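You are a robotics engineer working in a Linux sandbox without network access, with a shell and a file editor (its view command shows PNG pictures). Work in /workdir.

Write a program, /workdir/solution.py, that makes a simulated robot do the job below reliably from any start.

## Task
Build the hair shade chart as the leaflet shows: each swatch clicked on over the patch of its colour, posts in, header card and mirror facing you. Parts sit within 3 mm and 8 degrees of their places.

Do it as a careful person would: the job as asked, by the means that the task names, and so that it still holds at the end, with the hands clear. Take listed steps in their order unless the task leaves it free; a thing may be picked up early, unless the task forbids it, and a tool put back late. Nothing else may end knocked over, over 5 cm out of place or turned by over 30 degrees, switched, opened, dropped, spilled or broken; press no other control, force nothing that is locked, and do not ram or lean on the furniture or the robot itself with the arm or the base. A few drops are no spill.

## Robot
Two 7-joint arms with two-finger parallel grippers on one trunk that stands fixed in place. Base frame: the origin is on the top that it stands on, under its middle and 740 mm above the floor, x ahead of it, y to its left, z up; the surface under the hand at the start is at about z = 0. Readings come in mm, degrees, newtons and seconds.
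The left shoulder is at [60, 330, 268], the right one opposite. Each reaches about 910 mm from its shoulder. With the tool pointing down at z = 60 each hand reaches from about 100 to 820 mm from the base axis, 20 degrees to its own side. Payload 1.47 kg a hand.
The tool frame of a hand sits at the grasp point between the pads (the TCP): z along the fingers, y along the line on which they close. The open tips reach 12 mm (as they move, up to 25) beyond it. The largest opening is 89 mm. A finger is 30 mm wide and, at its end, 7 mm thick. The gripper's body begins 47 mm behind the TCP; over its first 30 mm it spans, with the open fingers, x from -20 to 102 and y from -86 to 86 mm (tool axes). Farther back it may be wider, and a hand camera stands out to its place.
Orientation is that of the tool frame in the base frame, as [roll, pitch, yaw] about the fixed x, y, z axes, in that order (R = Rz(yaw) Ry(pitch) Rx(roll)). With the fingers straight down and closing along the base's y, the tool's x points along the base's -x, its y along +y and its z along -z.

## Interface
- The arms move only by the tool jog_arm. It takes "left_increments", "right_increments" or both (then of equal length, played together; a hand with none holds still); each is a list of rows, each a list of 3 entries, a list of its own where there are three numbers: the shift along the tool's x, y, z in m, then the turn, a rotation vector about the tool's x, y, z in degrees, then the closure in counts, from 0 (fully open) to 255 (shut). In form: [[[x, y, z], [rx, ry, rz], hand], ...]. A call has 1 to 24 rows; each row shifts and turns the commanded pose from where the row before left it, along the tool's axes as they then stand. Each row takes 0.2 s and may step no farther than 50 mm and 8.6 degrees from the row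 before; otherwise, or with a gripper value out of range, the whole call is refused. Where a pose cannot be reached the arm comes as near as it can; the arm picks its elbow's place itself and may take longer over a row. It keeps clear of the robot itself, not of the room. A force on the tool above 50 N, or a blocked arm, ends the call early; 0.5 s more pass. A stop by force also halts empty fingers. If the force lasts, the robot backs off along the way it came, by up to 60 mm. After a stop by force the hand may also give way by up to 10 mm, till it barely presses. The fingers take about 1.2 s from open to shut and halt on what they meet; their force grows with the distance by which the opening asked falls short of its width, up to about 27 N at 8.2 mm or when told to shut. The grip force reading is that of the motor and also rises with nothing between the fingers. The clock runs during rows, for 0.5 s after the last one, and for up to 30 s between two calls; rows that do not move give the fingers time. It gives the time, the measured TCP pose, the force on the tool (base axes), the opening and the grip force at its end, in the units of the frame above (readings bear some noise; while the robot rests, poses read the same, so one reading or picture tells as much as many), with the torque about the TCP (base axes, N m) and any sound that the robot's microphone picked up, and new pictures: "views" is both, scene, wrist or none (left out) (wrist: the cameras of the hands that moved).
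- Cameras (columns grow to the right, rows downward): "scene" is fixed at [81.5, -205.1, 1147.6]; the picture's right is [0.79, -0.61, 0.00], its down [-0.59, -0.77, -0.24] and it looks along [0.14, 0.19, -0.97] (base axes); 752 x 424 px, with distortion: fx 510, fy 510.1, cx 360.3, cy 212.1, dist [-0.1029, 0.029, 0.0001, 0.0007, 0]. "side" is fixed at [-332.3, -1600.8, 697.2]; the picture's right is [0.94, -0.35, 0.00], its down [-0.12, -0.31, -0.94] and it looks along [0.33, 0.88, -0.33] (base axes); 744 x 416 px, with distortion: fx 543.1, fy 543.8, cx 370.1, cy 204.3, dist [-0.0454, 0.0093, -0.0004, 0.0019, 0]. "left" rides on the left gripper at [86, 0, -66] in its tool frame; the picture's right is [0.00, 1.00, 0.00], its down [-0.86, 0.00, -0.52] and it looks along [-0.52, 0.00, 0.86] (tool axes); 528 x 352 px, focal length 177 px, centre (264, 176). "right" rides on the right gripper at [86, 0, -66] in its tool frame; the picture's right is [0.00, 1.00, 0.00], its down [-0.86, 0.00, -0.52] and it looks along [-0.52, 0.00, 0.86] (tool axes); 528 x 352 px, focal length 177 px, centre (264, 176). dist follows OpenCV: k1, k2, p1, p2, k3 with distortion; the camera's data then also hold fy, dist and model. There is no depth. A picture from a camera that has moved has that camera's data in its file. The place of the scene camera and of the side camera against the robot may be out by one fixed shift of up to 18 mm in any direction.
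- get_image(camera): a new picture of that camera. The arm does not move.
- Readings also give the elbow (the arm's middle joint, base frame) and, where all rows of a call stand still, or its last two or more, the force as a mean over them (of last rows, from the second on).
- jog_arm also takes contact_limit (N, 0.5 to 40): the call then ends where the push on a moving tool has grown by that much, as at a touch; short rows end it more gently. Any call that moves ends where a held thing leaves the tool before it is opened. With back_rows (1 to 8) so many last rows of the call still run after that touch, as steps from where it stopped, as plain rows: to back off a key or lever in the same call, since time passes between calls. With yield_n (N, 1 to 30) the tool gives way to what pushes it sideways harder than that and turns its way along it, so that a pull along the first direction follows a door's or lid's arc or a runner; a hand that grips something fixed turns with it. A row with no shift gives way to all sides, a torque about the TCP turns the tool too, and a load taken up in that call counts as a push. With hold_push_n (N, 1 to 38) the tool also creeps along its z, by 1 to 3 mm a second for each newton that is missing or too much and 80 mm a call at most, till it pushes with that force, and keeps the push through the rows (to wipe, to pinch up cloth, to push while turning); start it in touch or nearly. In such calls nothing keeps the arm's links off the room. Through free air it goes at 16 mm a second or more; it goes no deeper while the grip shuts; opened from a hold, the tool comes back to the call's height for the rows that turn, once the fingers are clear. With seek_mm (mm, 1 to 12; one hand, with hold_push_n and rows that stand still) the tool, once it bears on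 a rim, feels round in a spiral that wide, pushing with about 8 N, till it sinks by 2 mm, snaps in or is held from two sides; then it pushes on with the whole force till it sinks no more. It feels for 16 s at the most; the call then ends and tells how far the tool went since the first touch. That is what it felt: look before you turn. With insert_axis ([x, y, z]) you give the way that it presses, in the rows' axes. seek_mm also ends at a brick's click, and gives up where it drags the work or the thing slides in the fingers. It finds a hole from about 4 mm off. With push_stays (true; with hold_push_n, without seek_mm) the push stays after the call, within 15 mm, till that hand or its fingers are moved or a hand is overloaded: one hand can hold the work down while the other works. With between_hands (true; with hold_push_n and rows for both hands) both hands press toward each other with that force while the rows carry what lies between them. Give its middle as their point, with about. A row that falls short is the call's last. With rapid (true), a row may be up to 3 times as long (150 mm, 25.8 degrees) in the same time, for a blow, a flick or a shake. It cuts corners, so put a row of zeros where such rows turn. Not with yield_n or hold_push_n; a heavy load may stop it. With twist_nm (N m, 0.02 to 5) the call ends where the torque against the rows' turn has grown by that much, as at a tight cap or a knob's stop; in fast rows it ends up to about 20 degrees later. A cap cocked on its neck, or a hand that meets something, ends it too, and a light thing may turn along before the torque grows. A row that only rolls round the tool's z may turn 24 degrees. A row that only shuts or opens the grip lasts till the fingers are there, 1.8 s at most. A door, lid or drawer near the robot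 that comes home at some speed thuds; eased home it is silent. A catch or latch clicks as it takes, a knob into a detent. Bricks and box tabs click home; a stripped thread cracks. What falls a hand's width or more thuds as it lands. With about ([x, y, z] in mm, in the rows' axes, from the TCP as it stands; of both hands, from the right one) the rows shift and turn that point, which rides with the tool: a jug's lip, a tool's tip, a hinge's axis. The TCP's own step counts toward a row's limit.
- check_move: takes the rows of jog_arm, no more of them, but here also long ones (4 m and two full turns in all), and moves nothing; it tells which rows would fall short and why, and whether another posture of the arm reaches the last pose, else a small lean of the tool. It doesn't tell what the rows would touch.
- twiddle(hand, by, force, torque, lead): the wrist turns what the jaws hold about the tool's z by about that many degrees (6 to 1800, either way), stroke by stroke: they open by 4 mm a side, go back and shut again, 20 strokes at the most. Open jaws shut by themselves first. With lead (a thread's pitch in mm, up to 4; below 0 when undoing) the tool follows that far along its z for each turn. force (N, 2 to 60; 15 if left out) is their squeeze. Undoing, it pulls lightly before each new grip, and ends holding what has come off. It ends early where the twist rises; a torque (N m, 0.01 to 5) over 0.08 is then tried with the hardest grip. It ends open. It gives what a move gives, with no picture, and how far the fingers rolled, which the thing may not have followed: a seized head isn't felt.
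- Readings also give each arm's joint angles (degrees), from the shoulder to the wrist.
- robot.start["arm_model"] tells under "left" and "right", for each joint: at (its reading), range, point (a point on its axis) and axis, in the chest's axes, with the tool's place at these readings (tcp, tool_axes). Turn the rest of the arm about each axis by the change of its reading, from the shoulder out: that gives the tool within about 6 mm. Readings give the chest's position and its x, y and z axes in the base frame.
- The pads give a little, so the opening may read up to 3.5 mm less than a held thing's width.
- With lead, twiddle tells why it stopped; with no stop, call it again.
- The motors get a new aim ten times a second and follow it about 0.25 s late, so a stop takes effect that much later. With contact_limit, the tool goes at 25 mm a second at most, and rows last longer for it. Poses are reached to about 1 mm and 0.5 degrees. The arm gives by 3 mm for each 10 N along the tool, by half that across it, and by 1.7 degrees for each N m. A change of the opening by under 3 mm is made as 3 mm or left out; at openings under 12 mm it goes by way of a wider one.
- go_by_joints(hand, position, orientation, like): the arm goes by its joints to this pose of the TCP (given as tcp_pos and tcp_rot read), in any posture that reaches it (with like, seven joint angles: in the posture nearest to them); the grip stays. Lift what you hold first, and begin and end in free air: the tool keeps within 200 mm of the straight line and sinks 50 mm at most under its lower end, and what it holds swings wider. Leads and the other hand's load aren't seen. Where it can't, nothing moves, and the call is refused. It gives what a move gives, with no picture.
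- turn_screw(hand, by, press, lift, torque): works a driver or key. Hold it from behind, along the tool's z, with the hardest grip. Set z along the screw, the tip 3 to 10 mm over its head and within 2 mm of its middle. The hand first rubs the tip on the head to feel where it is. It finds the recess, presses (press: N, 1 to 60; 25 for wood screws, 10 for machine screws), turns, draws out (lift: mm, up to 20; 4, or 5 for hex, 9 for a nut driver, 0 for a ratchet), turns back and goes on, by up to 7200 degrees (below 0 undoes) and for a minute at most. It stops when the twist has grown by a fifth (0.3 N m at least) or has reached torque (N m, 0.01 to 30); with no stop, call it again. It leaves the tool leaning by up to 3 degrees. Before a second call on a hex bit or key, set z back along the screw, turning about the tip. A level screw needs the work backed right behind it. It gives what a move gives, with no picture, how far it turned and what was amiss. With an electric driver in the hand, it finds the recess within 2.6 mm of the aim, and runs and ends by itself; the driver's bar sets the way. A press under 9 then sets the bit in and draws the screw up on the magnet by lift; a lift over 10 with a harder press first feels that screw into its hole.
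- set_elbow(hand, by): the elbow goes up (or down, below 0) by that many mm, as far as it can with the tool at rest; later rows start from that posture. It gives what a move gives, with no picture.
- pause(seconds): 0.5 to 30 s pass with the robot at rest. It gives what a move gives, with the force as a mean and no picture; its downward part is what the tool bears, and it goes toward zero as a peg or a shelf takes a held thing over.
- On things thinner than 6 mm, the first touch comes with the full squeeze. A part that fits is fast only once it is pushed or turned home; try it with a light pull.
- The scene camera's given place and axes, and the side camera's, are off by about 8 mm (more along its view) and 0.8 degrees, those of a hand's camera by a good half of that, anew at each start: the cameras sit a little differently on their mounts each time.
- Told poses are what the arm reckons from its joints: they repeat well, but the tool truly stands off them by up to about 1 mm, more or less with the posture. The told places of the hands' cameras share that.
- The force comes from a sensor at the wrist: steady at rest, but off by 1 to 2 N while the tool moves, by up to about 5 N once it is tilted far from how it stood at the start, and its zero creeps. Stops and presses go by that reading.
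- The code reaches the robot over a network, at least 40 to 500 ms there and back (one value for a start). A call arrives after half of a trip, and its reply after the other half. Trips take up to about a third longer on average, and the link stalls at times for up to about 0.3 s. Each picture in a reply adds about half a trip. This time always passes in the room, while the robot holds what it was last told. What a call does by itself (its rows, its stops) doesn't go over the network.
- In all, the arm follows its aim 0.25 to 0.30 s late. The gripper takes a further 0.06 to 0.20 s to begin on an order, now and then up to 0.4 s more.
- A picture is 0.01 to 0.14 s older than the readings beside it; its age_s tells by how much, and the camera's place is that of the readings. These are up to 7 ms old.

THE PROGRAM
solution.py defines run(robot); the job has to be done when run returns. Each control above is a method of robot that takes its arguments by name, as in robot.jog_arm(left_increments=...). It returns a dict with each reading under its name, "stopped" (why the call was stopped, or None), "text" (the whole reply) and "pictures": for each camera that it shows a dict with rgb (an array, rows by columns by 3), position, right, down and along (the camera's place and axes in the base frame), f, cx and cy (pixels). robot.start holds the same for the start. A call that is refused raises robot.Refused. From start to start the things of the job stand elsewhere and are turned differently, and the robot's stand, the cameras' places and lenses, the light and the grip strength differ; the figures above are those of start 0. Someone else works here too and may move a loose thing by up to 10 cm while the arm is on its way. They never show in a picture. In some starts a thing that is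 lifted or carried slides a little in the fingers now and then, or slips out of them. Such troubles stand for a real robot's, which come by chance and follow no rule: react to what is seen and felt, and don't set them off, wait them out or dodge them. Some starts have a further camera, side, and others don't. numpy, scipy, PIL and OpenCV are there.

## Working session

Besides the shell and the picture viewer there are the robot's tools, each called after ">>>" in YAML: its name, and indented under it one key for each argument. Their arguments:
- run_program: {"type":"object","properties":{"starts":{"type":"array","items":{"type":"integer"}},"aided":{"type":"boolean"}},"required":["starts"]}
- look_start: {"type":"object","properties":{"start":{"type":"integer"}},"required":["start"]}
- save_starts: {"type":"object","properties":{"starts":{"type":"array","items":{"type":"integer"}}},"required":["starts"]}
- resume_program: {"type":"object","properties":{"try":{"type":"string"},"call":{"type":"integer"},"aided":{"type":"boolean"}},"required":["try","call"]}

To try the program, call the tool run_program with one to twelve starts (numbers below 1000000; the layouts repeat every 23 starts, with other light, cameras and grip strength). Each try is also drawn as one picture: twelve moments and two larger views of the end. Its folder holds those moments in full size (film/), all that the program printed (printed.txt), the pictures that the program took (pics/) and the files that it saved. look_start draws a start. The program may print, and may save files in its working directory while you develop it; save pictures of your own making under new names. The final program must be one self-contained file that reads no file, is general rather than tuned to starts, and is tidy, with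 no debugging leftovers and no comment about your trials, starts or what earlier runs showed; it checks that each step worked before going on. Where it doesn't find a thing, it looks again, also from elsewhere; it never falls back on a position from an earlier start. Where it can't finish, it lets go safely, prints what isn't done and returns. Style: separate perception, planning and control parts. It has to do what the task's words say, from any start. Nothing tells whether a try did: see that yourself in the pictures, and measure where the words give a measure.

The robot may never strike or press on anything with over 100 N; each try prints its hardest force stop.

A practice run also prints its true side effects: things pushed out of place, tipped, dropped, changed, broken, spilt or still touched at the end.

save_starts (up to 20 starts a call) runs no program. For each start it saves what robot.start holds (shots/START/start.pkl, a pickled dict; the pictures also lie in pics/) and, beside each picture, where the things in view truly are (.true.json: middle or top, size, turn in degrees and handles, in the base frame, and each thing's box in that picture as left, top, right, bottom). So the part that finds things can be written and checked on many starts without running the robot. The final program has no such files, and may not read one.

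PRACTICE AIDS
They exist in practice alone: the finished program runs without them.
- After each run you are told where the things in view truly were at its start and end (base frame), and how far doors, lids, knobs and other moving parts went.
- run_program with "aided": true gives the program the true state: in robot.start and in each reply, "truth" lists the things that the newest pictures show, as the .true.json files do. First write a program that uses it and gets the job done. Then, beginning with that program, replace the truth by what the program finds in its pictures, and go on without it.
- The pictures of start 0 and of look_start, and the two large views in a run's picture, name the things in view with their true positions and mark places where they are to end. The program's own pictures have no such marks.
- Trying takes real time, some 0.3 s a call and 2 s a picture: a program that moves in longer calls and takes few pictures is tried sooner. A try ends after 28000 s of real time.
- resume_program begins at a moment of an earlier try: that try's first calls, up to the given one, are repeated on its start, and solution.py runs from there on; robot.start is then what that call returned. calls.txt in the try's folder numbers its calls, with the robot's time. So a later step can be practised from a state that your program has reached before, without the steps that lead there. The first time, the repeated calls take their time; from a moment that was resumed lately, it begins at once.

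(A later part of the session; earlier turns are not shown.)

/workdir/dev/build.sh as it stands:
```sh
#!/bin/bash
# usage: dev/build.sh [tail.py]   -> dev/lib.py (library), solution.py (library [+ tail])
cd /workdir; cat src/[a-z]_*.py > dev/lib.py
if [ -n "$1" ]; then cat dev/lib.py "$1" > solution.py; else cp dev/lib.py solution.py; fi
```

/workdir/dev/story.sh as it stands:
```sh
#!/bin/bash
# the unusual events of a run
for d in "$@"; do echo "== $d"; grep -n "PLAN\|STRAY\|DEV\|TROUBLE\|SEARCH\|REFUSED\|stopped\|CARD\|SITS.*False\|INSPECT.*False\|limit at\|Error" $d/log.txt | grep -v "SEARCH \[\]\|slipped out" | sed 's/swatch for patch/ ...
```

```bash
cd /workdir; dev/story.sh runs/045_* | cut -c1-170
```

```text
== runs/045_start100
38:CARD [465.6 409.9   4.1] h-89.8 t0.8
73:  #55 113s go r [337.2 159.7 172.8] w 0.0  [  4. -20.   2.  26.  -1.  -6.  22.] stopped (right hand): the held thing left the tool; the commanded p
74:TROUBLE the right arm was stopped on its way
79:SEARCH ['post']
90:STRAY post [295.1 117.9  33.6] h-75.7 t86.8 [1.0, 0.0, -0.06] 0.91 
101:STRAY post [295.3 118.1  33.5] h-83.2 t86.9 [1.0, -0.01, -0.05] 0.92 
102:PLAN post [295.3 118.1  33.5] h-83.2 t86.9 left grip 16 lean 25 68 TAIL c30.9 -> [ 254.9 -140.7    0. ] h6.8 t0.0
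118:SEARCH ['post']
132:STRAY post [ 255.2 -140.1    0. ] h-173.6 t0.0 [0.0, 0.0, 1.0] 0.97 
215:PLAN header card [465.6 409.9   4.1] h-89.8 t0.8 left grip 5 lean 0 0  c1.0 -> [437.4  90.   41.5] h-90.0 t0.0
233:DEV DROP header card -1 [411.8  92.1  18. ] h-90.0 t8.9 [418.4  92.1  60. ]
239:SEARCH ['header card']
250:CARD False
261:CARD [415.4  92.6  23.3] h-89.7 t5.7
262:PLAN header card [415.4  92.6  23.3] h-89.7 t5.7 left grip 5 lean 5 0  c1.1 -> [437.4  90.   41.5] h-90.0 t0.0
== runs/045_start101
50:CARD [414.4 458.6   4.2] h-90.1 t0.5
158:PLAN header card [414.4 458.6   4.2] h-90.1 t0.5 left grip 5 lean 0 0  c0.9 -> [386.8 140.5  41.5] h-90.0 t0.0
175:DEV DROP header card 1 [406.4 138.3  18. ] h-90.0 t4.8 [402.8 138.3  60.3]
181:SEARCH ['header card']
192:CARD False
203:CARD [408.2 138.8  19.1] h-90.1 t7.4
204:PLAN header card [408.2 138.8  19.1] h-90.1 t7.4 left grip 5 lean 7 0  c1.0 -> [386.8 140.5  41.5] h-90.0 t0.0
== runs/045_start102
43:CARD [461.1 358.5   4.3] h-89.9 t2.1
146:PLAN header card [461.1 358.5   4.3] h-89.9 t2.1 left grip 5 lean 2 0  c1.0 -> [436.7  40.4  41.5] h-90.1 t0.0
163:DEV DROP header card -1 [412.7  53.4  18. ] h-90.1 t7.8 [418.5  53.4  60.1]
169:SEARCH ['header card']
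181:CARD False
191:CARD [416.4  55.3  23.2] h-90.3 t4.7
192:PLAN header card [416.4  55.3  23.2] h-90.3 t4.7 left grip 5 lean 4 0  c1.1 -> [436.7  40.4  41.5] h-90.1 t0.0
== runs/045_start103
39:CARD [470.3 508.5   4. ] h-90.0 t3.1
140:PLAN header card [470.3 508.5   4. ] h-90.0 t3.1 left grip 5 lean 3 0  c1.1 -> [437.6 190.1  41.5] h-90.0 t0.0
159:DEV DROP header card 1 [457.6 181.8  18. ] h-90.0 t5.1 [453.9 181.8  60.3]
165:SEARCH ['header card']
177:CARD False
188:CARD False
189:TROUBLE the header card is lost
206:SEARCH ['header card']
218:CARD False
229:CARD False
230:TROUBLE the header card is lost
== runs/045_start104
40:CARD [413.6 462.7   4.1] h-89.9 t0.7
149:PLAN header card [413.6 462.7   4.1] h-89.9 t0.7 left grip 5 lean 0 0  c0.9 -> [387.3 140.5  41.5] h-89.9 t0.0
167:DEV DROP header card 1 [406.2 144.   18. ] h-89.9 t4.3 [403.  144.   60.4]
173:SEARCH ['header card']
185:CARD False
197:CARD [408.1 141.4  16.8] h-89.6 t5.1
198:PLAN header card [408.1 141.4  16.8] h-89.6 t5.1 left grip 5 lean 5 0  c1.0 -> [387.3 140.5  41.5] h-89.9 t0.0
== runs/045_start106
37:CARD [466.  408.2   4. ] h-90.1 t0.5
140:PLAN header card [466.  408.2   4. ] h-90.1 t0.5 left grip 5 lean 0 0  c1.0 -> [436.8  89.9  41.5] h-90.0 t0.0
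157:DEV DROP header card 1 [452.9 101.3  18. ] h-90.0 t2.4 [451.1 101.3  60.5]
163:SEARCH ['header card']
175:CARD False
188:CARD [458.2  90.8  13.9] h-89.6 t1.5
189:PLAN header card [458.2  90.8  13.9] h-89.6 t1.5 left grip 5 lean 1 0  c1.2 -> [436.8  89.9  41.5] h-90.0 t0.0
== runs/045_start107
40:CARD [466.2 410.1   4.1] h-89.9 t0.4
145:PLAN header card [466.2 410.1   4.1] h-89.9 t0.4 left grip 5 lean 0 0  c1.0 -> [437.2  90.1  41.5] h-90.0 t0.0
163:DEV DROP header card -1 [414.  102.6  18. ] h-90.0 t7.2 [419.4 102.6  60.2]
169:SEARCH ['header card']
180:CARD False
191:CARD [417.7 102.4  22.1] h-90.0 t4.7
192:PLAN header card [417.7 102.4  22.1] h-90.0 t4.7 left grip 5 lean 4 0  c1.1 -> [437.2  90.1  41.5] h-90.0 t0.0
== runs/045_start109
41:CARD [470.4 308.2   4. ] h-90.1 t3.2
144:PLAN header card [470.4 308.2   4. ] h-90.1 t3.2 left grip 5 lean 3 0  c1.0 -> [437.1 -10.4  41.5] h-90.1 t0.0
162:DEV DROP header card -1 [405.5 -10.3  18. ] h-90.1 t13.0 [415.  -10.3  59.4]
168:SEARCH ['header card']
181:CARD False
192:CARD [413.2  -7.4  17. ] h-90.1 t9.4
193:PLAN header card [413.2  -7.4  17. ] h-90.1 t9.4 right grip 5 lean 9 0  c1.2 -> [437.1 -10.4  41.5] h-90.1 t0.0
```

```bash
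cd /workdir; cp -r src dev/src_bak9; dev/build.sh; awk 'length>120{print FILENAME":"FNR": "length}' src/*.py | wc -l; awk 'length>120{print FILENAME":"FNR":"$0}' src/*.py | sed 's/^src\///'; cat > dev/unused.py <<'EOF'
import ast,re,collections
s=open('/workdir/dev/lib.py').read(); t=ast.parse(s)
words=collections.Counter()
for n in ast.walk(t):
    if isinstance(n,ast.Name) and isinstance(n.ctx,ast.Load): words[n.id]+=1
    if isinstance(n,ast.Attribute) and isinstance(n.ctx,ast.Load): words[n.attr]+=1
for n in ast.walk(t):
    if isinstance(n,(ast.FunctionDef,ast.ClassDef)) and not words[n.name] and not n.name.startswith('__'): print('unused def',n.name)
    if isinstance(n,ast.Attribute) and isinstance(n.ctx,ast.Store) and not words[n.attr]: print('unused attr',n.attr,n.lineno)
    if isinstance(n,(ast.Import,ast.ImportFrom)):
        for a in n.names:
            if not words[a.asname or a.name]: print('unused import',a.name)
    if isinstance(n,ast.FunctionDef):
        loads={m.id for m in ast.walk(n) if isinstance(m,ast.Name) and isinstance(m.ctx,ast.Load)}
        for m in ast.walk(n):
            if isinstance(m,ast.Name) and isinstance(m.ctx,ast.Store) and m.id not in loads and m.id!='_': print('unused local',n.name,m.id)
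        for a in n.args.args:
            if a.arg not in loads and a.arg!='self': print('unused arg',n.name,a.arg)
for n in t.body:
    if isinstance(n,ast.Assign):
        for m in ast.walk(n):
            if isinstance(m,ast.Name) and isinstance(m.ctx,ast.Store) and not words[m.id] and m.id!='_': print('unused global',m.id)
print('no docstring:',[n.name for n in ast.walk(t) if isinstance(n,(ast.FunctionDef,ast.ClassDef)) and not ast.get_docstring(n) and n.end_lineno-n.lineno>5])
EOF
python3 dev/unused.py
```

```text
59
b_shapes.py:90:    middle = [(0, 0, -69, 24), (0, 0, -140, 44), (-42, 0, -99, 26), (93, 0, -78, 26), (72, 0, -100, 16), (50, 0, -118, 16)]
c_picture.py:113:            off = self.look - (blur(self.look * weight[..., None], 16) + 0.05 * usual) / (blur(weight, 16)[..., None] + 0.05)
c_picture.py:133:        """How foreign each pixel is to the table, or to the board's top, and where the known things account for that."""
c_search.py:46:    covers = [grow(picture.cover([carry(thing.pose, piece.corners) for thing in others for piece in thing.solid.pieces]), 3)
c_search.py:51:            errors = [edge_errors(solid, picture, cover, placing, numbers, free, reach) for picture, cover in zip(pictures, covers)]
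c_search.py:78:    numbers, met = fit_edges(solid, pictures, lambda numbers, picture: inverse(picture.pose) @ frame @ twist(numbers) @ within,
c_search.py:92:        low, high = (world.outline.min(0), world.outline.max(0)) if around is None else (around[:2] - 220, around[:2] + 220)
c_search.py:98:            useful = (world.inside(ground) > 8) & (np.linalg.norm(ground - picture.eye[:2], axis=-1) < 2 * picture.eye[2])
c_search.py:106:        """For an array of points: how foreign the pictures look on average, and in the picture where they look least so."""
c_search.py:132:                turned = cv2.warpAffine(gaps, cv2.getRotationMatrix2D((half, half), -yaw, 1), gaps.shape, borderValue=99)
d_xfind.py:5:# For each kind of part: its name, the heights at which it is sought, and the turns that leave its outline much the same.
d_xfind.py:13:PAINTED = {SWATCH: (grid(np.linspace(-9, 9, 7), (-9, -6, 6, 9), [18]), grid((-4, 0, 4), np.linspace(-44, -22, 6), [12])),
d_xfind.py:27:    return max((refine(solid, middle @ turn(z=yaw) @ inverse(middle) @ pose, pictures, *settings, **options) for yaw in turns),
d_xfind.py:52:    pose, met = best_turn(solid, pose, pictures, (0, 180), (20, 20, 0, 0, 0, 8), (10, 8, 6, *ROUGH), others=world.things)
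d_xfind.py:66:            script, margins = (picture.sample(picture.look, pixels[picture.shows(pixels)][None])[0] for pixels in patches)
d_xfind.py:72:    """The card's pose or its twin, turned about the upright, whichever has the print in front; None if neither face shows."""
d_xfind.py:90:    guesses += [floor @ shift(y=side * 13) @ resting(CARD, turn(x=side * lean)) for side, lean in grid((-1, 1), (0, 12, 25))]
d_xfind.py:128:    return [Thing('clutter', Solid(Piece([(x, y, z) for x, y in outline for z in (0, POST_HEIGHT + 2)], None)), np.eye(4))
d_xfind.py:170:    """The likeliest pose of a part that was moved or has fallen, and the share of its edges met (none if they are another's)."""
d_xfind.py:208:    details = [(picture.look - cv2.GaussianBlur(picture.look, (0, 0), 3))[region, 0].clip(-0.1, 0.1) for picture in (before, now)]
d_xfind.py:215:    seen, _ = refine(BOARD, board, [picture], (1.5, 1.5, 0.3, 0.1, 0.1, 0.3), ROUGH[2:], board, [*world.besides(world.board), *held])
e_planning.py:44:                spheres.append([*carry(inverse(upright[link]), self.foot + np.multiply(centre, [1, self.sense, 1])), radius])
e_planning.py:69:        moved = [centres[links == link] @ frames[:, min(link, 7), :3, :3].swapaxes(1, 2) + frames[:, min(link, 7), None, :3, 3]
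e_planning.py:82:        postures[:, 0], postures[:, 2] = self.sense * np.degrees(np.arctan2(wrist[:, 1], wrist[:, 0])) - 0.7 * elbow, elbow
e_planning.py:101:            miss = np.c_[goal[:, :3, 3] - tool[:, :3, 3], 125 * np.cross(tool[:, :3, :3], goal[:, :3, :3], axis=1).sum(2)]
e_planning.py:103:            step = np.degrees(effect @ np.linalg.solve(effect.swapaxes(1, 2) @ effect + 100 * np.eye(6), miss[..., None]))[..., 0]
f_planner.py:23:        """In each posture the free distances to the floor, to the things, to the rest of the robot and to the arm itself.
f_planner.py:39:        to_robot = (cdist(centres[:, moving].reshape(-1, 3), fixed[:, :3]) - fixed[:, 3]).min(1).reshape(len(postures), -1)
f_planner.py:48:        """For each pose of the open hand the plainest posture that leaves the other arm room, and which poses have one."""
f_planner.py:57:                good[good] = (self.clearance(arm, postures[good], OPEN, alone=True) > self.MARGIN) & (from_shoulder > 120)
f_planner.py:123:        gaps = cdist(other_centres[:, other_big].reshape(-1, 3), centres[:, big].reshape(-1, 3)) - np.tile(radii[big], len(postures))
f_planner.py:178:        return self.viewpoints(np.array([flat(x, y, yaw) @ shift(z=420) @ GAZE for x, y in places[self.world.inside(places) > 60]
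f_planner.py:182:        """Views from all round that show most of what can be seen of some points, a little above the picture's middle."""
g_grips.py:35:    return [grip for lean in leans for grip in grips(shift(z=3 - lowest_corner(lean)[2]) @ turn(z=90), 26, [lean], cost, play)]
g_grips.py:41:    return grips(frame, width, LEANS, cost) + [Grip(frame @ turn(z=side) @ shift(9 * np.sign(lean), 0, 8), width, lean, cost + 5, 10)
g_grips.py:56:    CARD: [grip for along in (0, -40, 40) for grip in grips(shift(along, 0, 66), 5, LEANS[:5], abs(along) / 5, play=27)]}
g_grips.py:67:# Where a fallen part can be pinched: a frame with the fingers closing along y, the width, and spots (x, z) of the faces.
g_grips.py:70:PINCHES = {SWATCH: ((shift(z=9) @ turn(z=90), 26, HEAD_SIDE), (shift(z=9), 26, HEAD_SIDE), (shift(z=9) @ turn(x=90), 18, HEAD_TOP)),
g_grips.py:144:        options = [(grip.cost + 6 * self.failed.count((arm, grip)) + np.linalg.norm(start[:3, 3] - arm.foot) / 400, arm, grip)
g_grips.py:163:        places = grid(*[np.arange(low, high, 30) for low, high in zip(self.world.outline.min(0), self.world.outline.max(0))])
g_grips.py:164:        room = np.minimum(self.room_around(places), cdist(places, [arm.foot[:2] for arm in self.planner.arms]).min(1) - 150)
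g_grips.py:188:        """A much cheaper transfer than the best so far, to a stop from where the part is easy to take to its goals, or just to take."""
g_grips.py:199:        """The grip with a lean that covers most of a face, with the hand clear at the start and at the end; else None."""
g_grips.py:200:        options = [Grip(frame @ turn(y=lean) @ shift(aside, 0, back) @ turn(y=-lean), width, lean, (15 - play) / 2, play)
g_grips.py:210:            if ((np.minimum(first[:, 2], last[:, 2]) > needed).all() and (self.part.solid.gap(centres) > hand[:, 3] - 0.5).all()
g_grips.py:211:                    and (np.minimum(self.world.gap(first, [self.part]), self.planner.trunk_gap(first) - 9) > needed).all()):
g_grips.py:223:                grip = abs(last_lean) < 86 and self.best_pinch(start, end, pinch @ turn(y=first), width, face, lean, play)
h_control.py:47:        """Go to a posture.  Where the robot refuses, go part of the way, and the rest by rows; turn back if they fall short."""
h_control.py:71:        arrived = arrived and not any('out of reach' in key for key in self.rig.reply) and apart(self.pose, poses[-1])[0] < 5
h_control.py:86:        """Play rows while pushing straight down, then aim at where the hand has come to; gives the last upward force."""
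h_control.py:130:        pieces = [carry(other.pose, corners) for arm, other in self.hands.items() for corners in hand_pieces(arm.opening)]
i_lookout.py:38:            return (sights[view] * wanted * np.maximum(2 - seen, 0)).sum() - self.planner.travel(view.posture, view.arm.posture) / 20
i_lookout.py:40:        sights = {view: self.planner.in_sight(view, spots) & near(view.camera[:3, 3]) for view in self.planner.high_viewpoints()}
i_lookout.py:56:        """Pictures of some points from directions that differ as much as they can; from their front, if they have one."""
i_lookout.py:62:        views = [view for view in views if front is None or unit(view.camera[:3, 3] - points.mean(0)) @ front > 0.35] or views
i_lookout.py:136:        pictures = self.look_at(place * [1, 1, 0] + grid((-reach, 0, reach), (-reach, 0, reach), [10]), 3, distances=distances)
i_lookout.py:166:        for slot, find in ((world.rack.pose @ CARD_SLOT, find_racked_card), (world.board.pose @ CARD_SEAT, find_dropped_card)):
i_lookout.py:167:            pictures = self.look_at(carry(slot, CARD.corners), 3, distances=(300, 380), slants=(35, 50), front=-slot[:3, 1])
j_job.py:86:                self.bring_part(shift(z=max(0, transfer.goal[2, 3] + LIFTS[self.part.solid] - self.part.pose[2, 3])) @ self.part.pose)
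unused def run
unused local search score
unused local search score
unused local search score
no docstring: ['Thing', 'Transfer', 'run', '__init__', '__init__', '__init__', 'settle', '__init__', 'judged', '__init__', 'find_reach', '__init__', 'locate_leaflet', 'lift', 'carry_out']
```

```bash
cd /workdir; cat dev/t_same.py; cat dev/fake.py | head -60; cat dev/cases.py | head -30
```

```text
from tlib import *
import re
for d in sorted(glob.glob('/workdir/runs/039_*')+glob.glob('/workdir/runs/040_start1[56][08-9]')+glob.glob('/workdir/runs/040_start16[1-7]')+['/workdir/runs/042_start168']):
    L=open(d+'/log.txt').read(); m=re.search(r'LARGE \[([^\]]*)\] h([-\d.]+)',L); x,y,z=map(float,m[1].split())
    leaf=Thing('l',LEAFLET,flat(x,y,float(m[2])))
    A=pickle.load(open(d+'/pictures.pkl','rb')); before=Picture(*A[0]); sil=before.silhouette(LEAFLET,leaf.pose)
    out=[]
    for i in map(int,re.findall(r'picture (\d+) scene',L)):
        now=Picture(*A[i]); out.append(int((sil&~grow(before.hidden|now.hidden,12)).sum()//100))
    print(d[-12:],sil.sum()//100,(sil&~grow(before.hidden,12)).sum()//100,out)
"""kinematic stand-in for the robot: returns the start pictures, moves exactly"""
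import sys,pickle; sys.path.insert(0,'dev')
import numpy as np
from scipy.spatial.transform import Rotation
class Fake:
    class Refused(Exception): pass
    def __init__(s,n,lib):
        s.start=pickle.load(open(f'shots/{n}/start.pkl','rb')); s.d=dict(s.start); s.L=lib; s.arms={k:lib.Arm(k,s.start) for k in('left','right')}; s.n=0
    def put(s,k,q):
        T=s.arms[k].tool(np.array([q]))[0]; s.d=dict(s.d); s.n+=1
        s.d.update({k+'_joint angles':list(q),k+'_tcp_pos':T[:3,3],k+'_tcp_rot':Rotation.from_matrix(T[:3,:3]).as_euler('xyz',degrees=True)}); return s.d
    def go_by_joints(s,hand,position,orientation,like): return s.put(hand,like)
    def jog_arm(s,**kw):
        for k,a in s.arms.items():
            if k+'_increments' in kw:
                q=np.array([s.d[k+'_joint angles']]); T=a.tool(q)[0]
                for r in kw[k+'_increments']: T=T@s.L.twist(np.r_[np.array(r[0])*1000,r[1]])
                s.put(k,a.solve(T[None],q)[0][0])
        return s.d
    def get_image(s,camera):
        T=s.arms[camera].tool(np.array([s.d[camera+'_joint angles']]))[0]@s.L.CAMERA_MOUNT; p=dict(s.start['pictures'][camera])
        p.update(position=T[:3,3],right=T[:3,0],down=T[:3,1],along=T[:3,2]); return {'pictures':{camera:p}}
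from tlib import *
import lib
def unpack(t):
    name,solid,pose,colour,fitted=t
    return Thing(name,getattr(lib,solid) if isinstance(solid,str) else Solid(Piece(solid,None)),pose,colour,None,fitted)
NAMES='black brown gold silver purple red orange pink'.split()
def cases(pattern='023_*'):
    for d in sorted(glob.glob(f'/workdir/runs/{pattern}')):
        A=pickle.load(open(d+'/pictures.pkl','rb'))
        for i,c in enumerate(pickle.load(open(d+'/cases.pkl','rb'))):
            w=World(); w.things=[unpack(t) for t in c['things']]; w.board=w.things[0]; w.outline=c['outline']; w.floor=0
            w.table_sides=ConvexHull(w.outline).equations; w.walls=ConvexHull(np.r_[w.outline,[(-450,-560),(-450,560)]]).equations
            lost=unpack(c['lost']); key=NAMES[int(lost.name[-1])-1] if lost.solid is SWATCH else lost.name
            T=sorted([t for t in c['truth'] if key in t['name']],key=lambda t:(t['centre'][2]>45)*200+np.linalg.norm(np.array(t['centre'][:2])-lost.pose[:2,3]))
            yield dict(id=d.split('start')[1]+'.'+str(i),world=w,lost=lost,key=key,true=T[0] if T else None,args=[A[n] for n in c['pictures']],parts=[unpack(t) for t in c['parts']],goals=c['goals'],survey=A[:16])
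def crop(p,things,centre,half=55,S=3,out=200):
    u,v=(p.project(np.array([centre]))[0]+.5)*S; r=int(half*1.3*p.lens[0,0]/np.linalg.norm(p.eye-centre)*S)
    return cv2.resize(cv2.getRectSubPix(draw(p,things,S),(2*r,2*r),(float(u),float(v))),(out,out),interpolation=cv2.INTER_AREA)
def grid_image(ims,cols,path):
    ims=ims+[ims[0]*0]*(-len(ims)%cols)
    cv2.imwrite(path,np.vstack([np.hstack(ims[i:i+cols]) for i in range(0,len(ims),cols)]))
ALL=[]
def _one(a): return a[0](ALL[a[1]])
def each(f,ids=None):
    from multiprocessing import Pool
    cv2.setNumThreads(1)
    ALL[:]=[c for c in cases() if not ids or c['id'] in ids or c['key'] in ids]
    with Pool(2) as pool: yield from pool.imap(_one,[(f,i) for i in range(len(ALL))])
```

```bash
cd /workdir; df -h . | tail -1; du -sh runs; cat dev/tail_slip.py; cat > dev/tail_record.py <<'EOF'

# ---- dev: record all calls and replies
_run_logged = run
class _Recorder:
    def __init__(self, robot):
        self._robot, self.start, self.Refused, self.tape = robot, robot.start, robot.Refused, []
    def __getattr__(self, name):
        def call(**k):
            try: r = getattr(self._robot, name)(**k)
            except self.Refused as e:
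                self.tape.append((name, k, str(e))); raise
            self.tape.append((name, k, r)); return r
        return call
def run(robot):
    rec = _Recorder(robot)
    try: _run_logged(rec)
    finally: pickle.dump((robot.start, rec.tape), open('tape.pkl', 'wb'))
EOF
```

```text
/dev/vda        252G   18G   64G  22% /
17G	runs


# ---- dev: let some parts fall on purpose on their way, then go on as usual
_lift = Fitter.lift; _seen = []; _chance = []
def _lift2(self):
    _lift(self)
    part, hand, transfer = self.part, self.hand, _LAST[0]
    if not _chance:
        _chance.append(np.random.default_rng(int(abs(self.rig.robot.start['left_tcp_pos'][0]) * 10) + _SEED))
        _chance.append(set(_chance[0].choice(8, _SWATCHES, replace=False)) | {8, 9})
    chance, chosen = _chance
    if part in _seen: return
    _seen.append(part)
    if part.solid is CARD or (len(_seen) - 1 not in chosen and (part.solid is not MIRROR or chance.random() < 0.6)): return
    first, last = transfer.pick.postures[-1], transfer.place.postures[-1]
    self.rig.bring(transfer.arm, *transfer.place.postures[::-2])
    share = min(1, chance.uniform(0.05, 1.25))
    between = first + share * (last - first)
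    if share < 1 and self.planner.clearance(hand.arm, between[None], hand.arm.opening, hand.arm.load)[0] > 25:
        self.rig.travel(partial(self.planner.route, hand.arm, between))
    way = unit(np.diff(hand.arm.tool(np.array([first, last]))[:, :2, 3], axis=0)[0])
    hand.closure = int(np.interp(self.grip.release + 6, hand.WIDTHS, hand.COUNTS))
    stride = chance.choice((5, 12, 20)) if share < 1 else 1
    q, ok = hand.arm.solve(np.array([shift(*way * stride * k) @ hand.aim for k in (1, 2, 3)]), np.tile(hand.arm.posture, (3, 1)))
    if not ok.all() or self.planner.clearance(hand.arm, q, hand.arm.opening + 14, hand.arm.load).min() < 10: stride = 1
    hand.follow([shift(*way * stride * k) @ hand.aim for k in (1, 2, 3)])
    hand.jog(np.zeros((2, 6))); hand.set_opening(0)
    _note('DEV DROP', part.name, round(share, 2), stride, _p(hand.pose @ self.held))
    self.check_hold()
Fitter.lift = _lift2
_LAST = [None]; _SEED = 7; _SWATCHES = 1
_wrap(Errand, 'plan', lambda r, *a: _LAST.__setitem__(0, r))
```

```bash
cd /workdir; sed -i 's/_SEED = 7; _SWATCHES = 1/_SEED = 11; _SWATCHES = 2/' dev/tail_slip.py; cat dev/tail_log.py dev/tail_slip.py dev/tail_record.py > /tmp/tail.py; dev/build.sh /tmp/tail.py; python3 -c "import ast;ast.parse(open('solution.py').read())"
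```

```text
(no output)
```

>>> run_program:
  starts: [138,139,140,141,142,143,144,145,158,159,160,146]

```text
start 138: the program ran to its end; ended at 1662 s after 764 calls; force stops 0; side effects: none; picture: runs/046_start138/film.png
truly, at the start (base frame, mm): grooved post middle [225.0, -215.0, 52.0], turned -11.0 degrees; grooved post middle [461.0, -350.0, 52.0], turned -124.0 degrees; header card middle [465.0, 310.0, 47.0], turned -90.0 degrees; small mirror middle [589.0, -289.0, 47.0], turned 21.0 degrees; black hair swatch middle [472.0, -456.0, 9.0], turned -130.0 degrees; brown hair swatch middle [329.0, 352.0, 9.0], turned -166.0 degrees; gold hair swatch middle [441.0, -236.0, 9.0], turned 128.0 degrees; silver hair swatch middle [88.0, 68.0, 9.0], turned -16.0 degrees; purple hair swatch middle [265.0, -268.0, 9.0], turned 89.0 degrees; red hair swatch middle [70.0, 209.0, 9.0], turned 39.0 degrees; orange hair swatch middle [377.0, 209.0, 9.0], turned -136.0 degrees; pink hair swatch middle [300.0, -370.0, 9.0], turned 99.0 degrees; sealed tint gloves carton middle [680.0, -550.0, 45.0], turned -82.0 degrees; leaflet middle [652.0, 20.0, 133.0], turned -93.0 degrees
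truly, at the end (base frame, mm): grooved post middle [437.0, 103.0, 58.0], turned -90.0 degrees; grooved post middle [438.0, -122.0, 58.0], turned 90.0 degrees; header card middle [437.0, -10.0, 84.0], turned -90.0 degrees; small mirror middle [316.0, -124.0, 53.0], turned -89.0 degrees; black hair swatch middle [351.0, 90.0, 27.0], turned -91.0 degrees; brown hair swatch middle [350.0, 36.0, 27.0], turned -90.0 degrees; gold hair swatch middle [350.0, -18.0, 27.0], turned -90.0 degrees; silver hair swatch middle [350.0, -72.0, 27.0], turned -90.0 degrees; purple hair swatch middle [258.0, 90.0, 27.0], turned -90.0 degrees; red hair swatch middle [258.0, 36.0, 27.0], turned -90.0 degrees; orange hair swatch middle [258.0, -18.0, 27.0], turned -90.0 degrees; pink hair swatch middle [258.0, -72.0, 27.0], turned -90.0 degrees; leaflet middle [652.0, 20.0, 133.0], turned -93.0 degrees
The chart is built.

start 139: the program ran to its end; ended at 1055 s after 537 calls; force stops 0; side effects: none; picture: runs/046_start139/film.png
truly, at the start (base frame, mm): grooved post middle [398.0, -362.0, 52.0], turned -40.0 degrees; grooved post middle [488.0, -67.0, 52.0], turned -31.0 degrees; header card middle [465.0, 310.0, 47.0], turned -90.0 degrees; small mirror middle [278.0, -234.0, 47.0], turned -146.0 degrees; black hair swatch middle [398.0, -237.0, 9.0], turned -144.0 degrees; brown hair swatch middle [151.0, 162.0, 9.0], turned 20.0 degrees; gold hair swatch middle [396.0, -559.0, 9.0], turned 97.0 degrees; silver hair swatch middle [387.0, 208.0, 9.0], turned 53.0 degrees; purple hair swatch middle [142.0, -176.0, 9.0], turned -10.0 degrees; red hair swatch middle [402.0, 365.0, 9.0], turned 22.0 degrees; orange hair swatch middle [138.0, -60.0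, 9.0], turned -124.0 degrees; pink hair swatch middle [155.0, -273.0, 9.0], turned -101.0 degrees; leaflet middle [646.0, -108.0, 133.0], turned -89.0 degrees; sealed tint gloves carton middle [680.0, -550.0, 45.0], turned -82.0 degrees
truly, at the end (base frame, mm): grooved post middle [438.0, -122.0, 58.0], turned -90.0 degrees; grooved post middle [437.0, 103.0, 58.0], turned 90.0 degrees; header card middle [437.0, -10.0, 84.0], turned -90.0 degrees; small mirror middle [316.0, -123.0, 53.0], turned -90.0 degrees; black hair swatch middle [350.0, 90.0, 27.0], turned -90.0 degrees; brown hair swatch middle [350.0, 36.0, 27.0], turned -90.0 degrees; gold hair swatch middle [351.0, -18.0, 27.0], turned -90.0 degrees; silver hair swatch middle [351.0, -72.0, 27.0], turned -90.0 degrees; purple hair swatch middle [258.0, 90.0, 27.0], turned -90.0 degrees; red hair swatch middle [258.0, 36.0, 27.0], turned -90.0 degrees; orange hair swatch middle [259.0, -18.0, 27.0], turned -90.0 degrees; pink hair swatch middle [259.0, -72.0, 27.0], turned -90.0 degrees; leaflet middle [646.0, -108.0, 133.0], turned -89.0 degrees
The chart is built.

start 140: the program ran to its end; ended at 1244 s after 555 calls; force stops 0; side effects: none; picture: runs/046_start140/film.png
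truly, at the start (base frame, mm): grooved post middle [313.0, -41.0, 52.0], turned 36.0 degrees; grooved post middle [308.0, -223.0, 52.0], turned -92.0 degrees; header card middle [689.0, 315.0, 47.0], turned -135.0 degrees; small mirror middle [91.0, -92.0, 47.0], turned -168.0 degrees; black hair swatch middle [33.0, 203.0, 9.0], turned 116.0 degrees; brown hair swatch middle [575.0, 385.0, 9.0], turned 18.0 degrees; gold hair swatch middle [10.0, -209.0, 9.0], turned -61.0 degrees; silver hair swatch middle [475.0, 445.0, 9.0], turned 13.0 degrees; purple hair swatch middle [245.0, 322.0, 9.0], turned 154.0 degrees; red hair swatch middle [580.0, 480.0, 9.0], turned 65.0 degrees; orange hair swatch middle [380.0, 440.0, 9.0], turned 63.0 degrees; pink hair swatch middle [214.0, -178.0, 9.0], turned -163.0 degrees; leaflet middle [615.0, -1.0, 133.0], turned -134.0 degrees
truly, at the end (base frame, mm): grooved post middle [524.0, 187.0, 58.0], turned -135.0 degrees; grooved post middle [365.0, 29.0, 58.0], turned -135.0 degrees; header card middle [444.0, 108.0, 84.0], turned -135.0 degrees; small mirror middle [277.0, 114.0, 53.0], turned -135.0 degrees; black hair swatch middle [453.0, 240.0, 27.0], turned -135.0 degrees; brown hair swatch middle [415.0, 202.0, 27.0], turned -135.0 degrees; gold hair swatch middle [377.0, 164.0, 27.0], turned -136.0 degrees; silver hair swatch middle [338.0, 125.0, 27.0], turned -135.0 degrees; purple hair swatch middle [388.0, 305.0, 27.0], turned -135.0 degrees; red hair swatch middle [350.0, 267.0, 27.0], turned -135.0 degrees; orange hair swatch middle [311.0, 229.0, 27.0], turned -135.0 degrees; pink hair swatch middle [273.0, 191.0, 27.0], turned -135.0 degrees; leaflet middle [615.0, -1.0, 133.0], turned -134.0 degrees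; sealed tint gloves carton middle [233.0, -446.0, 45.0], turned -127.0 degrees
The chart is built.

start 141: the program ran to its end; ended at 1599 s after 796 calls; force stops 0; side effects: none; picture: runs/046_start141/film.png
truly, at the start (base frame, mm): grooved post middle [392.0, -246.0, 52.0], turned 14.0 degrees; grooved post middle [345.0, -356.0, 52.0], turned -127.0 degrees; header card middle [415.0, 310.0, 47.0], turned -90.0 degrees; small mirror middle [273.0, -279.0, 47.0], turned 145.0 degrees; black hair swatch middle [92.0, -83.0, 9.0], turned -19.0 degrees; brown hair swatch middle [159.0, 423.0, 9.0], turned -7.0 degrees; gold hair swatch middle [454.0, -192.0, 9.0], turned 158.0 degrees; silver hair swatch middle [474.0, 91.0, 9.0], turned 12.0 degrees; purple hair swatch middle [406.0, -439.0, 9.0], turned 127.0 degrees; red hair swatch middle [170.0, 246.0, 9.0], turned 104.0 degrees; orange hair swatch middle [311.0, 292.0, 9.0], turned -34.0 degrees; pink hair swatch middle [246.0, -410.0, 9.0], turned 110.0 degrees; leaflet middle [615.0, -3.0, 133.0], turned -90.0 degrees; sealed tint gloves carton middle [630.0, -550.0, 45.0], turned -82.0 degrees
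truly, at the end (base frame, mm): grooved post middle [388.0, 102.0, 58.0], turned 90.0 degrees; grooved post middle [388.0, -122.0, 58.0], turned 90.0 degrees; header card middle [388.0, -9.0, 84.0], turned -90.0 degrees; small mirror middle [266.0, -123.0, 53.0], turned -90.0 degrees; black hair swatch middle [300.0, 90.0, 27.0], turned -90.0 degrees; brown hair swatch middle [300.0, 36.0, 27.0], turned -90.0 degrees; gold hair swatch middle [301.0, -18.0, 27.0], turned -90.0 degrees; silver hair swatch middle [301.0, -72.0, 27.0], turned -91.0 degrees; purple hair swatch middle [208.0, 90.0, 27.0], turned -90.0 degrees; red hair swatch middle [208.0, 36.0, 27.0], turned -90.0 degrees; orange hair swatch middle [209.0, -18.0, 27.0], turned -90.0 degrees; pink hair swatch middle [209.0, -72.0, 27.0], turned -90.0 degrees; leaflet middle [616.0, -3.0, 133.0], turned -90.0 degrees
The chart is built.

start 142: the program ran to its end; ended at 1075 s after 548 calls; force stops 0; side effects: none; picture: runs/046_start142/film.png
truly, at the start (base frame, mm): grooved post middle [164.0, -80.0, 52.0], turned -96.0 degrees; grooved post middle [350.0, -339.0, 52.0], turned -164.0 degrees; header card middle [465.0, 410.0, 47.0], turned -90.0 degrees; small mirror middle [541.0, -390.0, 47.0], turned -162.0 degrees; black hair swatch middle [411.0, -69.0, 9.0], turned 84.0 degrees; brown hair swatch middle [259.0, 300.0, 9.0], turned -67.0 degrees; gold hair swatch middle [262.0, -122.0, 9.0], turned -25.0 degrees; silver hair swatch middle [588.0, 337.0, 9.0], turned 127.0 degrees; purple hair swatch middle [349.0, -175.0, 9.0], turned 77.0 degrees; red hair swatch middle [142.0, 230.0, 9.0], turned 125.0 degrees; orange hair swatch middle [189.0, 525.0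, 9.0], turned 172.0 degrees; pink hair swatch middle [466.0, -220.0, 9.0], turned -86.0 degrees; leaflet middle [650.0, -16.0, 133.0], turned -94.0 degrees; sealed tint gloves carton middle [680.0, -450.0, 45.0], turned -82.0 degrees
truly, at the end (base frame, mm): grooved post middle [437.0, 202.0, 58.0], turned 90.0 degrees; grooved post middle [437.0, -22.0, 58.0], turned -90.0 degrees; header card middle [437.0, 90.0, 84.0], turned -90.0 degrees; small mirror middle [315.0, -23.0, 53.0], turned -90.0 degrees; black hair swatch middle [350.0, 190.0, 27.0], turned -90.0 degrees; brown hair swatch middle [350.0, 136.0, 27.0], turned -90.0 degrees; gold hair swatch middle [350.0, 82.0, 27.0], turned -90.0 degrees; silver hair swatch middle [350.0, 28.0, 27.0], turned -90.0 degrees; purple hair swatch middle [258.0, 190.0, 27.0], turned -90.0 degrees; red hair swatch middle [258.0, 136.0, 27.0], turned -90.0 degrees; orange hair swatch middle [259.0, 82.0, 27.0], turned -90.0 degrees; pink hair swatch middle [258.0, 28.0, 27.0], turned -90.0 degrees; leaflet middle [650.0, -16.0, 133.0], turned -94.0 degrees
The chart is built.

start 143: the program ran to its end; ended at 1359 s after 732 calls; force stops 0; side effects: none; picture: runs/046_start143/film.png
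truly, at the start (base frame, mm): grooved post middle [222.0, 14.0, 52.0], turned -79.0 degrees; grooved post middle [341.0, -201.0, 52.0], turned -49.0 degrees; header card middle [689.0, 315.0, 47.0], turned -135.0 degrees; small mirror middle [168.0, -206.0, 47.0], turned 87.0 degrees; black hair swatch middle [-62.0, 119.0, 9.0], turned 108.0 degrees; brown hair swatch middle [438.0, 369.0, 9.0], turned -135.0 degrees; gold hair swatch middle [105.0, 207.0, 9.0], turned 21.0 degrees; silver hair swatch middle [588.0, 536.0, 9.0], turned -77.0 degrees; purple hair swatch middle [120.0, -7.0, 9.0], turned 124.0 degrees; red hair swatch middle [603.0, 338.0, 9.0], turned -74.0 degrees; orange hair swatch middle [234.0, 474.0, 9.0], turned 95.0 degrees; pink hair swatch middle [68.0, -137.0, 9.0], turned -134.0 degrees; leaflet middle [536.0, -33.0, 133.0], turned -132.0 degrees
truly, at the end (base frame, mm): grooved post middle [523.0, 187.0, 58.0], turned -135.0 degrees; grooved post middle [365.0, 29.0, 58.0], turned 45.0 degrees; header card middle [444.0, 108.0, 84.0], turned -135.0 degrees; small mirror middle [278.0, 113.0, 53.0], turned -135.0 degrees; black hair swatch middle [453.0, 240.0, 27.0], turned -135.0 degrees; brown hair swatch middle [415.0, 202.0, 27.0], turned -135.0 degrees; gold hair swatch middle [377.0, 164.0, 27.0], turned -135.0 degrees; silver hair swatch middle [338.0, 125.0, 27.0], turned -135.0 degrees; purple hair swatch middle [388.0, 305.0, 27.0], turned -135.0 degrees; red hair swatch middle [350.0, 267.0, 27.0], turned -135.0 degrees; orange hair swatch middle [312.0, 229.0, 27.0], turned -135.0 degrees; pink hair swatch middle [273.0, 191.0, 27.0], turned -135.0 degrees; leaflet middle [536.0, -33.0, 133.0], turned -132.0 degrees
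The chart is built.

start 144: the program ran to its end; ended at 1016 s after 529 calls; force stops 0; side effects: none; picture: runs/046_start144/film.png
truly, at the start (base frame, mm): grooved post middle [249.0, -194.0, 52.0], turned -80.0 degrees; grooved post middle [194.0, -347.0, 52.0], turned 166.0 degrees; header card middle [465.0, 310.0, 47.0], turned -90.0 degrees; small mirror middle [406.0, -481.0, 47.0], turned -171.0 degrees; black hair swatch middle [260.0, -441.0, 9.0], turned 39.0 degrees; brown hair swatch middle [573.0, 213.0, 9.0], turned 130.0 degrees; gold hair swatch middle [363.0, -384.0, 9.0], turned -23.0 degrees; silver hair swatch middle [165.0, 336.0, 9.0], turned 12.0 degrees; purple hair swatch middle [567.0, -401.0, 9.0], turned 26.0 degrees; red hair swatch middle [385.0, 444.0, 9.0], turned 165.0 degrees; orange hair swatch middle [132.0, 167.0, 9.0], turned -98.0 degrees; pink hair swatch middle [380.0, -299.0, 9.0], turned 109.0 degrees; leaflet middle [665.0, -92.0, 133.0], turned -89.0 degrees; sealed tint gloves carton middle [680.0, -550.0, 45.0], turned -82.0 degrees
truly, at the end (base frame, mm): grooved post middle [437.0, 103.0, 58.0], turned 90.0 degrees; grooved post middle [437.0, -122.0, 58.0], turned -90.0 degrees; header card middle [437.0, -10.0, 84.0], turned -90.0 degrees; small mirror middle [315.0, -123.0, 53.0], turned -90.0 degrees; black hair swatch middle [350.0, 90.0, 27.0], turned -90.0 degrees; brown hair swatch middle [351.0, 36.0, 27.0], turned -90.0 degrees; gold hair swatch middle [350.0, -18.0, 27.0], turned -90.0 degrees; silver hair swatch middle [350.0, -72.0, 27.0], turned -90.0 degrees; purple hair swatch middle [258.0, 90.0, 27.0], turned -90.0 degrees; red hair swatch middle [258.0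, 36.0, 27.0], turned -90.0 degrees; orange hair swatch middle [258.0, -18.0, 27.0], turned -90.0 degrees; pink hair swatch middle [258.0, -72.0, 27.0], turned -90.0 degrees; leaflet middle [665.0, -92.0, 133.0], turned -89.0 degrees
The chart is built.

start 145: the program ran to its end; ended at 1239 s after 639 calls; force stops 0; side effects: none; picture: runs/046_start145/film.png
truly, at the start (base frame, mm): grooved post middle [262.0, -445.0, 52.0], turned 97.0 degrees; grooved post middle [427.0, -326.0, 52.0], turned 96.0 degrees; header card middle [415.0, 310.0, 47.0], turned -90.0 degrees; small mirror middle [259.0, -349.0, 47.0], turned -160.0 degrees; black hair swatch middle [338.0, -502.0, 9.0], turned -116.0 degrees; brown hair swatch middle [510.0, 238.0, 9.0], turned -104.0 degrees; gold hair swatch middle [518.0, -508.0, 9.0], turned -123.0 degrees; silver hair swatch middle [225.0, 195.0, 9.0], turned -169.0 degrees; purple hair swatch middle [227.0, -235.0, 9.0], turned -92.0 degrees; red hair swatch middle [14.0, 132.0, 9.0], turned 107.0 degrees; orange hair swatch middle [96.0, -80.0, 9.0], turned -51.0 degrees; pink hair swatch middle [603.0, -337.0, 9.0], turned 100.0 degrees; leaflet middle [545.0, -46.0, 133.0], turned -103.0 degrees; sealed tint gloves carton middle [630.0, -550.0, 45.0], turned -82.0 degrees
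truly, at the end (base frame, mm): grooved post middle [387.0, -121.0, 58.0], turned -90.0 degrees; grooved post middle [387.0, 102.0, 58.0], turned -90.0 degrees; header card middle [387.0, -9.0, 84.0], turned -90.0 degrees; small mirror middle [266.0, -124.0, 53.0], turned -90.0 degrees; black hair swatch middle [300.0, 90.0, 27.0], turned -90.0 degrees; brown hair swatch middle [301.0, 36.0, 27.0], turned -89.0 degrees; gold hair swatch middle [300.0, -18.0, 27.0], turned -90.0 degrees; silver hair swatch middle [300.0, -72.0, 27.0], turned -90.0 degrees; purple hair swatch middle [208.0, 90.0, 27.0], turned -90.0 degrees; red hair swatch middle [209.0, 36.0, 27.0], turned -90.0 degrees; orange hair swatch middle [208.0, -18.0, 27.0], turned -90.0 degrees; pink hair swatch middle [209.0, -72.0, 27.0], turned -90.0 degrees; leaflet middle [545.0, -46.0, 133.0], turned -103.0 degrees
The chart is built.

start 158: the program ran to its end; ended at 1400 s after 651 calls; force stops 0; side effects: none; picture: runs/046_start158/film.png
truly, at the start (base frame, mm): grooved post middle [529.0, -381.0, 52.0], turned 113.0 degrees; grooved post middle [301.0, -221.0, 52.0], turned -161.0 degrees; header card middle [365.0, 310.0, 47.0], turned -90.0 degrees; small mirror middle [205.0, -181.0, 47.0], turned 67.0 degrees; black hair swatch middle [312.0, -288.0, 9.0], turned 82.0 degrees; brown hair swatch middle [531.0, 248.0, 9.0], turned 141.0 degrees; gold hair swatch middle [434.0, -471.0, 9.0], turned -4.0 degrees; silver hair swatch middle [240.0, 351.0, 9.0], turned -53.0 degrees; purple hair swatch middle [47.0, -91.0, 9.0], turned -4.0 degrees; red hair swatch middle [59.0, 165.0, 9.0], turned -71.0 degrees; orange hair swatch middle [436.0, 196.0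, 9.0], turned -145.0 degrees; pink hair swatch middle [77.0, -218.0, 9.0], turned 171.0 degrees; leaflet middle [517.0, -91.0, 133.0], turned -102.0 degrees; sealed tint gloves carton middle [580.0, -550.0, 45.0], turned -82.0 degrees
truly, at the end (base frame, mm): grooved post middle [337.0, -122.0, 58.0], turned 90.0 degrees; grooved post middle [337.0, 102.0, 58.0], turned 90.0 degrees; header card middle [337.0, -11.0, 84.0], turned -90.0 degrees; small mirror middle [216.0, -124.0, 53.0], turned -90.0 degrees; black hair swatch middle [250.0, 90.0, 27.0], turned -90.0 degrees; brown hair swatch middle [250.0, 36.0, 27.0], turned -91.0 degrees; gold hair swatch middle [251.0, -18.0, 27.0], turned -89.0 degrees; silver hair swatch middle [251.0, -72.0, 27.0], turned -90.0 degrees; purple hair swatch middle [158.0, 90.0, 27.0], turned -90.0 degrees; red hair swatch middle [158.0, 36.0, 27.0], turned -89.0 degrees; orange hair swatch middle [159.0, -18.0, 27.0], turned -90.0 degrees; pink hair swatch middle [159.0, -72.0, 27.0], turned -90.0 degrees; leaflet middle [517.0, -91.0, 133.0], turned -102.0 degrees
The chart is built.

start 159: the program ran to its end; ended at 1979 s after 967 calls; force stops 0; side effects: none; picture: runs/046_start159/film.png
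truly, at the start (base frame, mm): grooved post middle [200.0, -148.0, 52.0], turned 117.0 degrees; grooved post middle [550.0, -313.0, 52.0], turned -77.0 degrees; header card middle [465.0, 410.0, 47.0], turned -90.0 degrees; small mirror middle [474.0, -121.0, 47.0], turned 7.0 degrees; black hair swatch middle [305.0, -343.0, 9.0], turned -46.0 degrees; brown hair swatch middle [356.0, 279.0, 9.0], turned -125.0 degrees; gold hair swatch middle [273.0, -114.0, 9.0], turned 171.0 degrees; silver hair swatch middle [372.0, 471.0, 9.0], turned 68.0 degrees; purple hair swatch middle [356.0, -124.0, 9.0], turned 167.0 degrees; red hair swatch middle [105.0, 210.0, 9.0], turned 6.0 degrees; orange hair swatch middle [325.0, 361.0, 9.0], turned -65.0 degrees; pink hair swatch middle [193.0, -259.0, 9.0], turned 54.0 degrees; leaflet middle [668.0, 75.0, 133.0], turned -90.0 degrees
truly, at the end (base frame, mm): grooved post middle [437.0, 202.0, 58.0], turned 90.0 degrees; grooved post middle [437.0, -22.0, 58.0], turned -90.0 degrees; header card middle [437.0, 89.0, 84.0], turned -90.0 degrees; small mirror middle [316.0, -23.0, 53.0], turned -89.0 degrees; black hair swatch middle [350.0, 190.0, 27.0], turned -90.0 degrees; brown hair swatch middle [350.0, 136.0, 27.0], turned -90.0 degrees; gold hair swatch middle [350.0, 82.0, 27.0], turned -90.0 degrees; silver hair swatch middle [350.0, 28.0, 27.0], turned -90.0 degrees; purple hair swatch middle [258.0, 190.0, 27.0], turned -90.0 degrees; red hair swatch middle [258.0, 136.0, 27.0], turned -90.0 degrees; orange hair swatch middle [258.0, 82.0, 27.0], turned -90.0 degrees; pink hair swatch middle [258.0, 28.0, 27.0], turned -90.0 degrees; leaflet middle [668.0, 75.0, 133.0], turned -90.0 degrees
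The chart is built.

start 160: the program ran to its end; ended at 1102 s after 484 calls; force stops 0; side effects: none; picture: runs/046_start160/film.png
truly, at the start (base frame, mm): grooved post middle [290.0, -192.0, 52.0], turned 18.0 degrees; grooved post middle [411.0, -159.0, 52.0], turned 143.0 degrees; header card middle [415.0, 460.0, 47.0], turned -90.0 degrees; small mirror middle [401.0, -320.0, 47.0], turned -38.0 degrees; black hair swatch middle [115.0, -58.0, 9.0], turned 15.0 degrees; brown hair swatch middle [235.0, 581.0, 9.0], turned 168.0 degrees; gold hair swatch middle [423.0, -78.0, 9.0], turned 161.0 degrees; silver hair swatch middle [229.0, 345.0, 9.0], turned 113.0 degrees; purple hair swatch middle [241.0, -89.0, 9.0], turned -10.0 degrees; red hair swatch middle [334.0, 346.0, 9.0], turned 80.0 degrees; orange hair swatch middle [559.0, 369.0, 9.0], turned 73.0 degrees; pink hair swatch middle [117.0, -187.0, 9.0], turned 67.0 degrees; leaflet middle [591.0, 32.0, 133.0], turned -94.0 degrees
truly, at the end (base frame, mm): grooved post middle [387.0, 29.0, 58.0], turned 90.0 degrees; grooved post middle [387.0, 253.0, 58.0], turned 90.0 degrees; header card middle [387.0, 140.0, 84.0], turned -90.0 degrees; small mirror middle [265.0, 27.0, 53.0], turned -90.0 degrees; black hair swatch middle [300.0, 240.0, 27.0], turned -90.0 degrees; brown hair swatch middle [300.0, 186.0, 27.0], turned -90.0 degrees; gold hair swatch middle [300.0, 132.0, 27.0], turned -90.0 degrees; silver hair swatch middle [300.0, 78.0, 27.0], turned -90.0 degrees; purple hair swatch middle [208.0, 240.0, 27.0], turned -90.0 degrees; red hair swatch middle [208.0, 186.0, 27.0], turned -90.0 degrees; orange hair swatch middle [208.0, 132.0, 27.0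], turned -90.0 degrees; pink hair swatch middle [208.0, 78.0, 27.0], turned -90.0 degrees; leaflet middle [591.0, 32.0, 133.0], turned -94.0 degrees
The chart is built.

start 146: the program ran to its end; ended at 1228 s after 603 calls; force stops 0; side effects: none; picture: runs/046_start146/film.png
truly, at the start (base frame, mm): grooved post middle [158.0, -14.0, 52.0], turned 43.0 degrees; grooved post middle [95.0, -94.0, 52.0], turned -135.0 degrees; header card middle [465.0, 410.0, 47.0], turned -90.0 degrees; small mirror middle [483.0, -120.0, 47.0], turned 165.0 degrees; black hair swatch middle [465.0, -235.0, 9.0], turned 13.0 degrees; brown hair swatch middle [397.0, 327.0, 9.0], turned 148.0 degrees; gold hair swatch middle [645.0, -253.0, 9.0], turned -126.0 degrees; silver hair swatch middle [233.0, 385.0, 9.0], turned 35.0 degrees; purple hair swatch middle [360.0, -220.0, 9.0], turned 170.0 degrees; red hair swatch middle [356.0, 414.0, 9.0], turned -64.0 degrees; orange hair swatch middle [605.0, 323.0, 9.0], turned 75.0 degrees; pink hair swatch middle [211.0, -337.0, 9.0], turned 85.0 degrees; leaflet middle [651.0, 35.0, 133.0], turned -92.0 degrees
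truly, at the end (base frame, mm): grooved post middle [437.0, 203.0, 58.0], turned 90.0 degrees; grooved post middle [437.0, -22.0, 58.0], turned 90.0 degrees; header card middle [437.0, 90.0, 84.0], turned -90.0 degrees; small mirror middle [316.0, -23.0, 53.0], turned -90.0 degrees; black hair swatch middle [350.0, 190.0, 27.0], turned -90.0 degrees; brown hair swatch middle [350.0, 136.0, 27.0], turned -90.0 degrees; gold hair swatch middle [350.0, 82.0, 27.0], turned -90.0 degrees; silver hair swatch middle [350.0, 28.0, 27.0], turned -90.0 degrees; purple hair swatch middle [258.0, 190.0, 27.0], turned -90.0 degrees; red hair swatch middle [258.0, 136.0, 27.0], turned -90.0 degrees; orange hair swatch middle [258.0, 82.0, 27.0], turned -90.0 degrees; pink hair swatch middle [258.0, 28.0, 27.0], turned -90.0 degrees; leaflet middle [651.0, 35.0, 133.0], turned -92.0 degrees
The chart is built.
```

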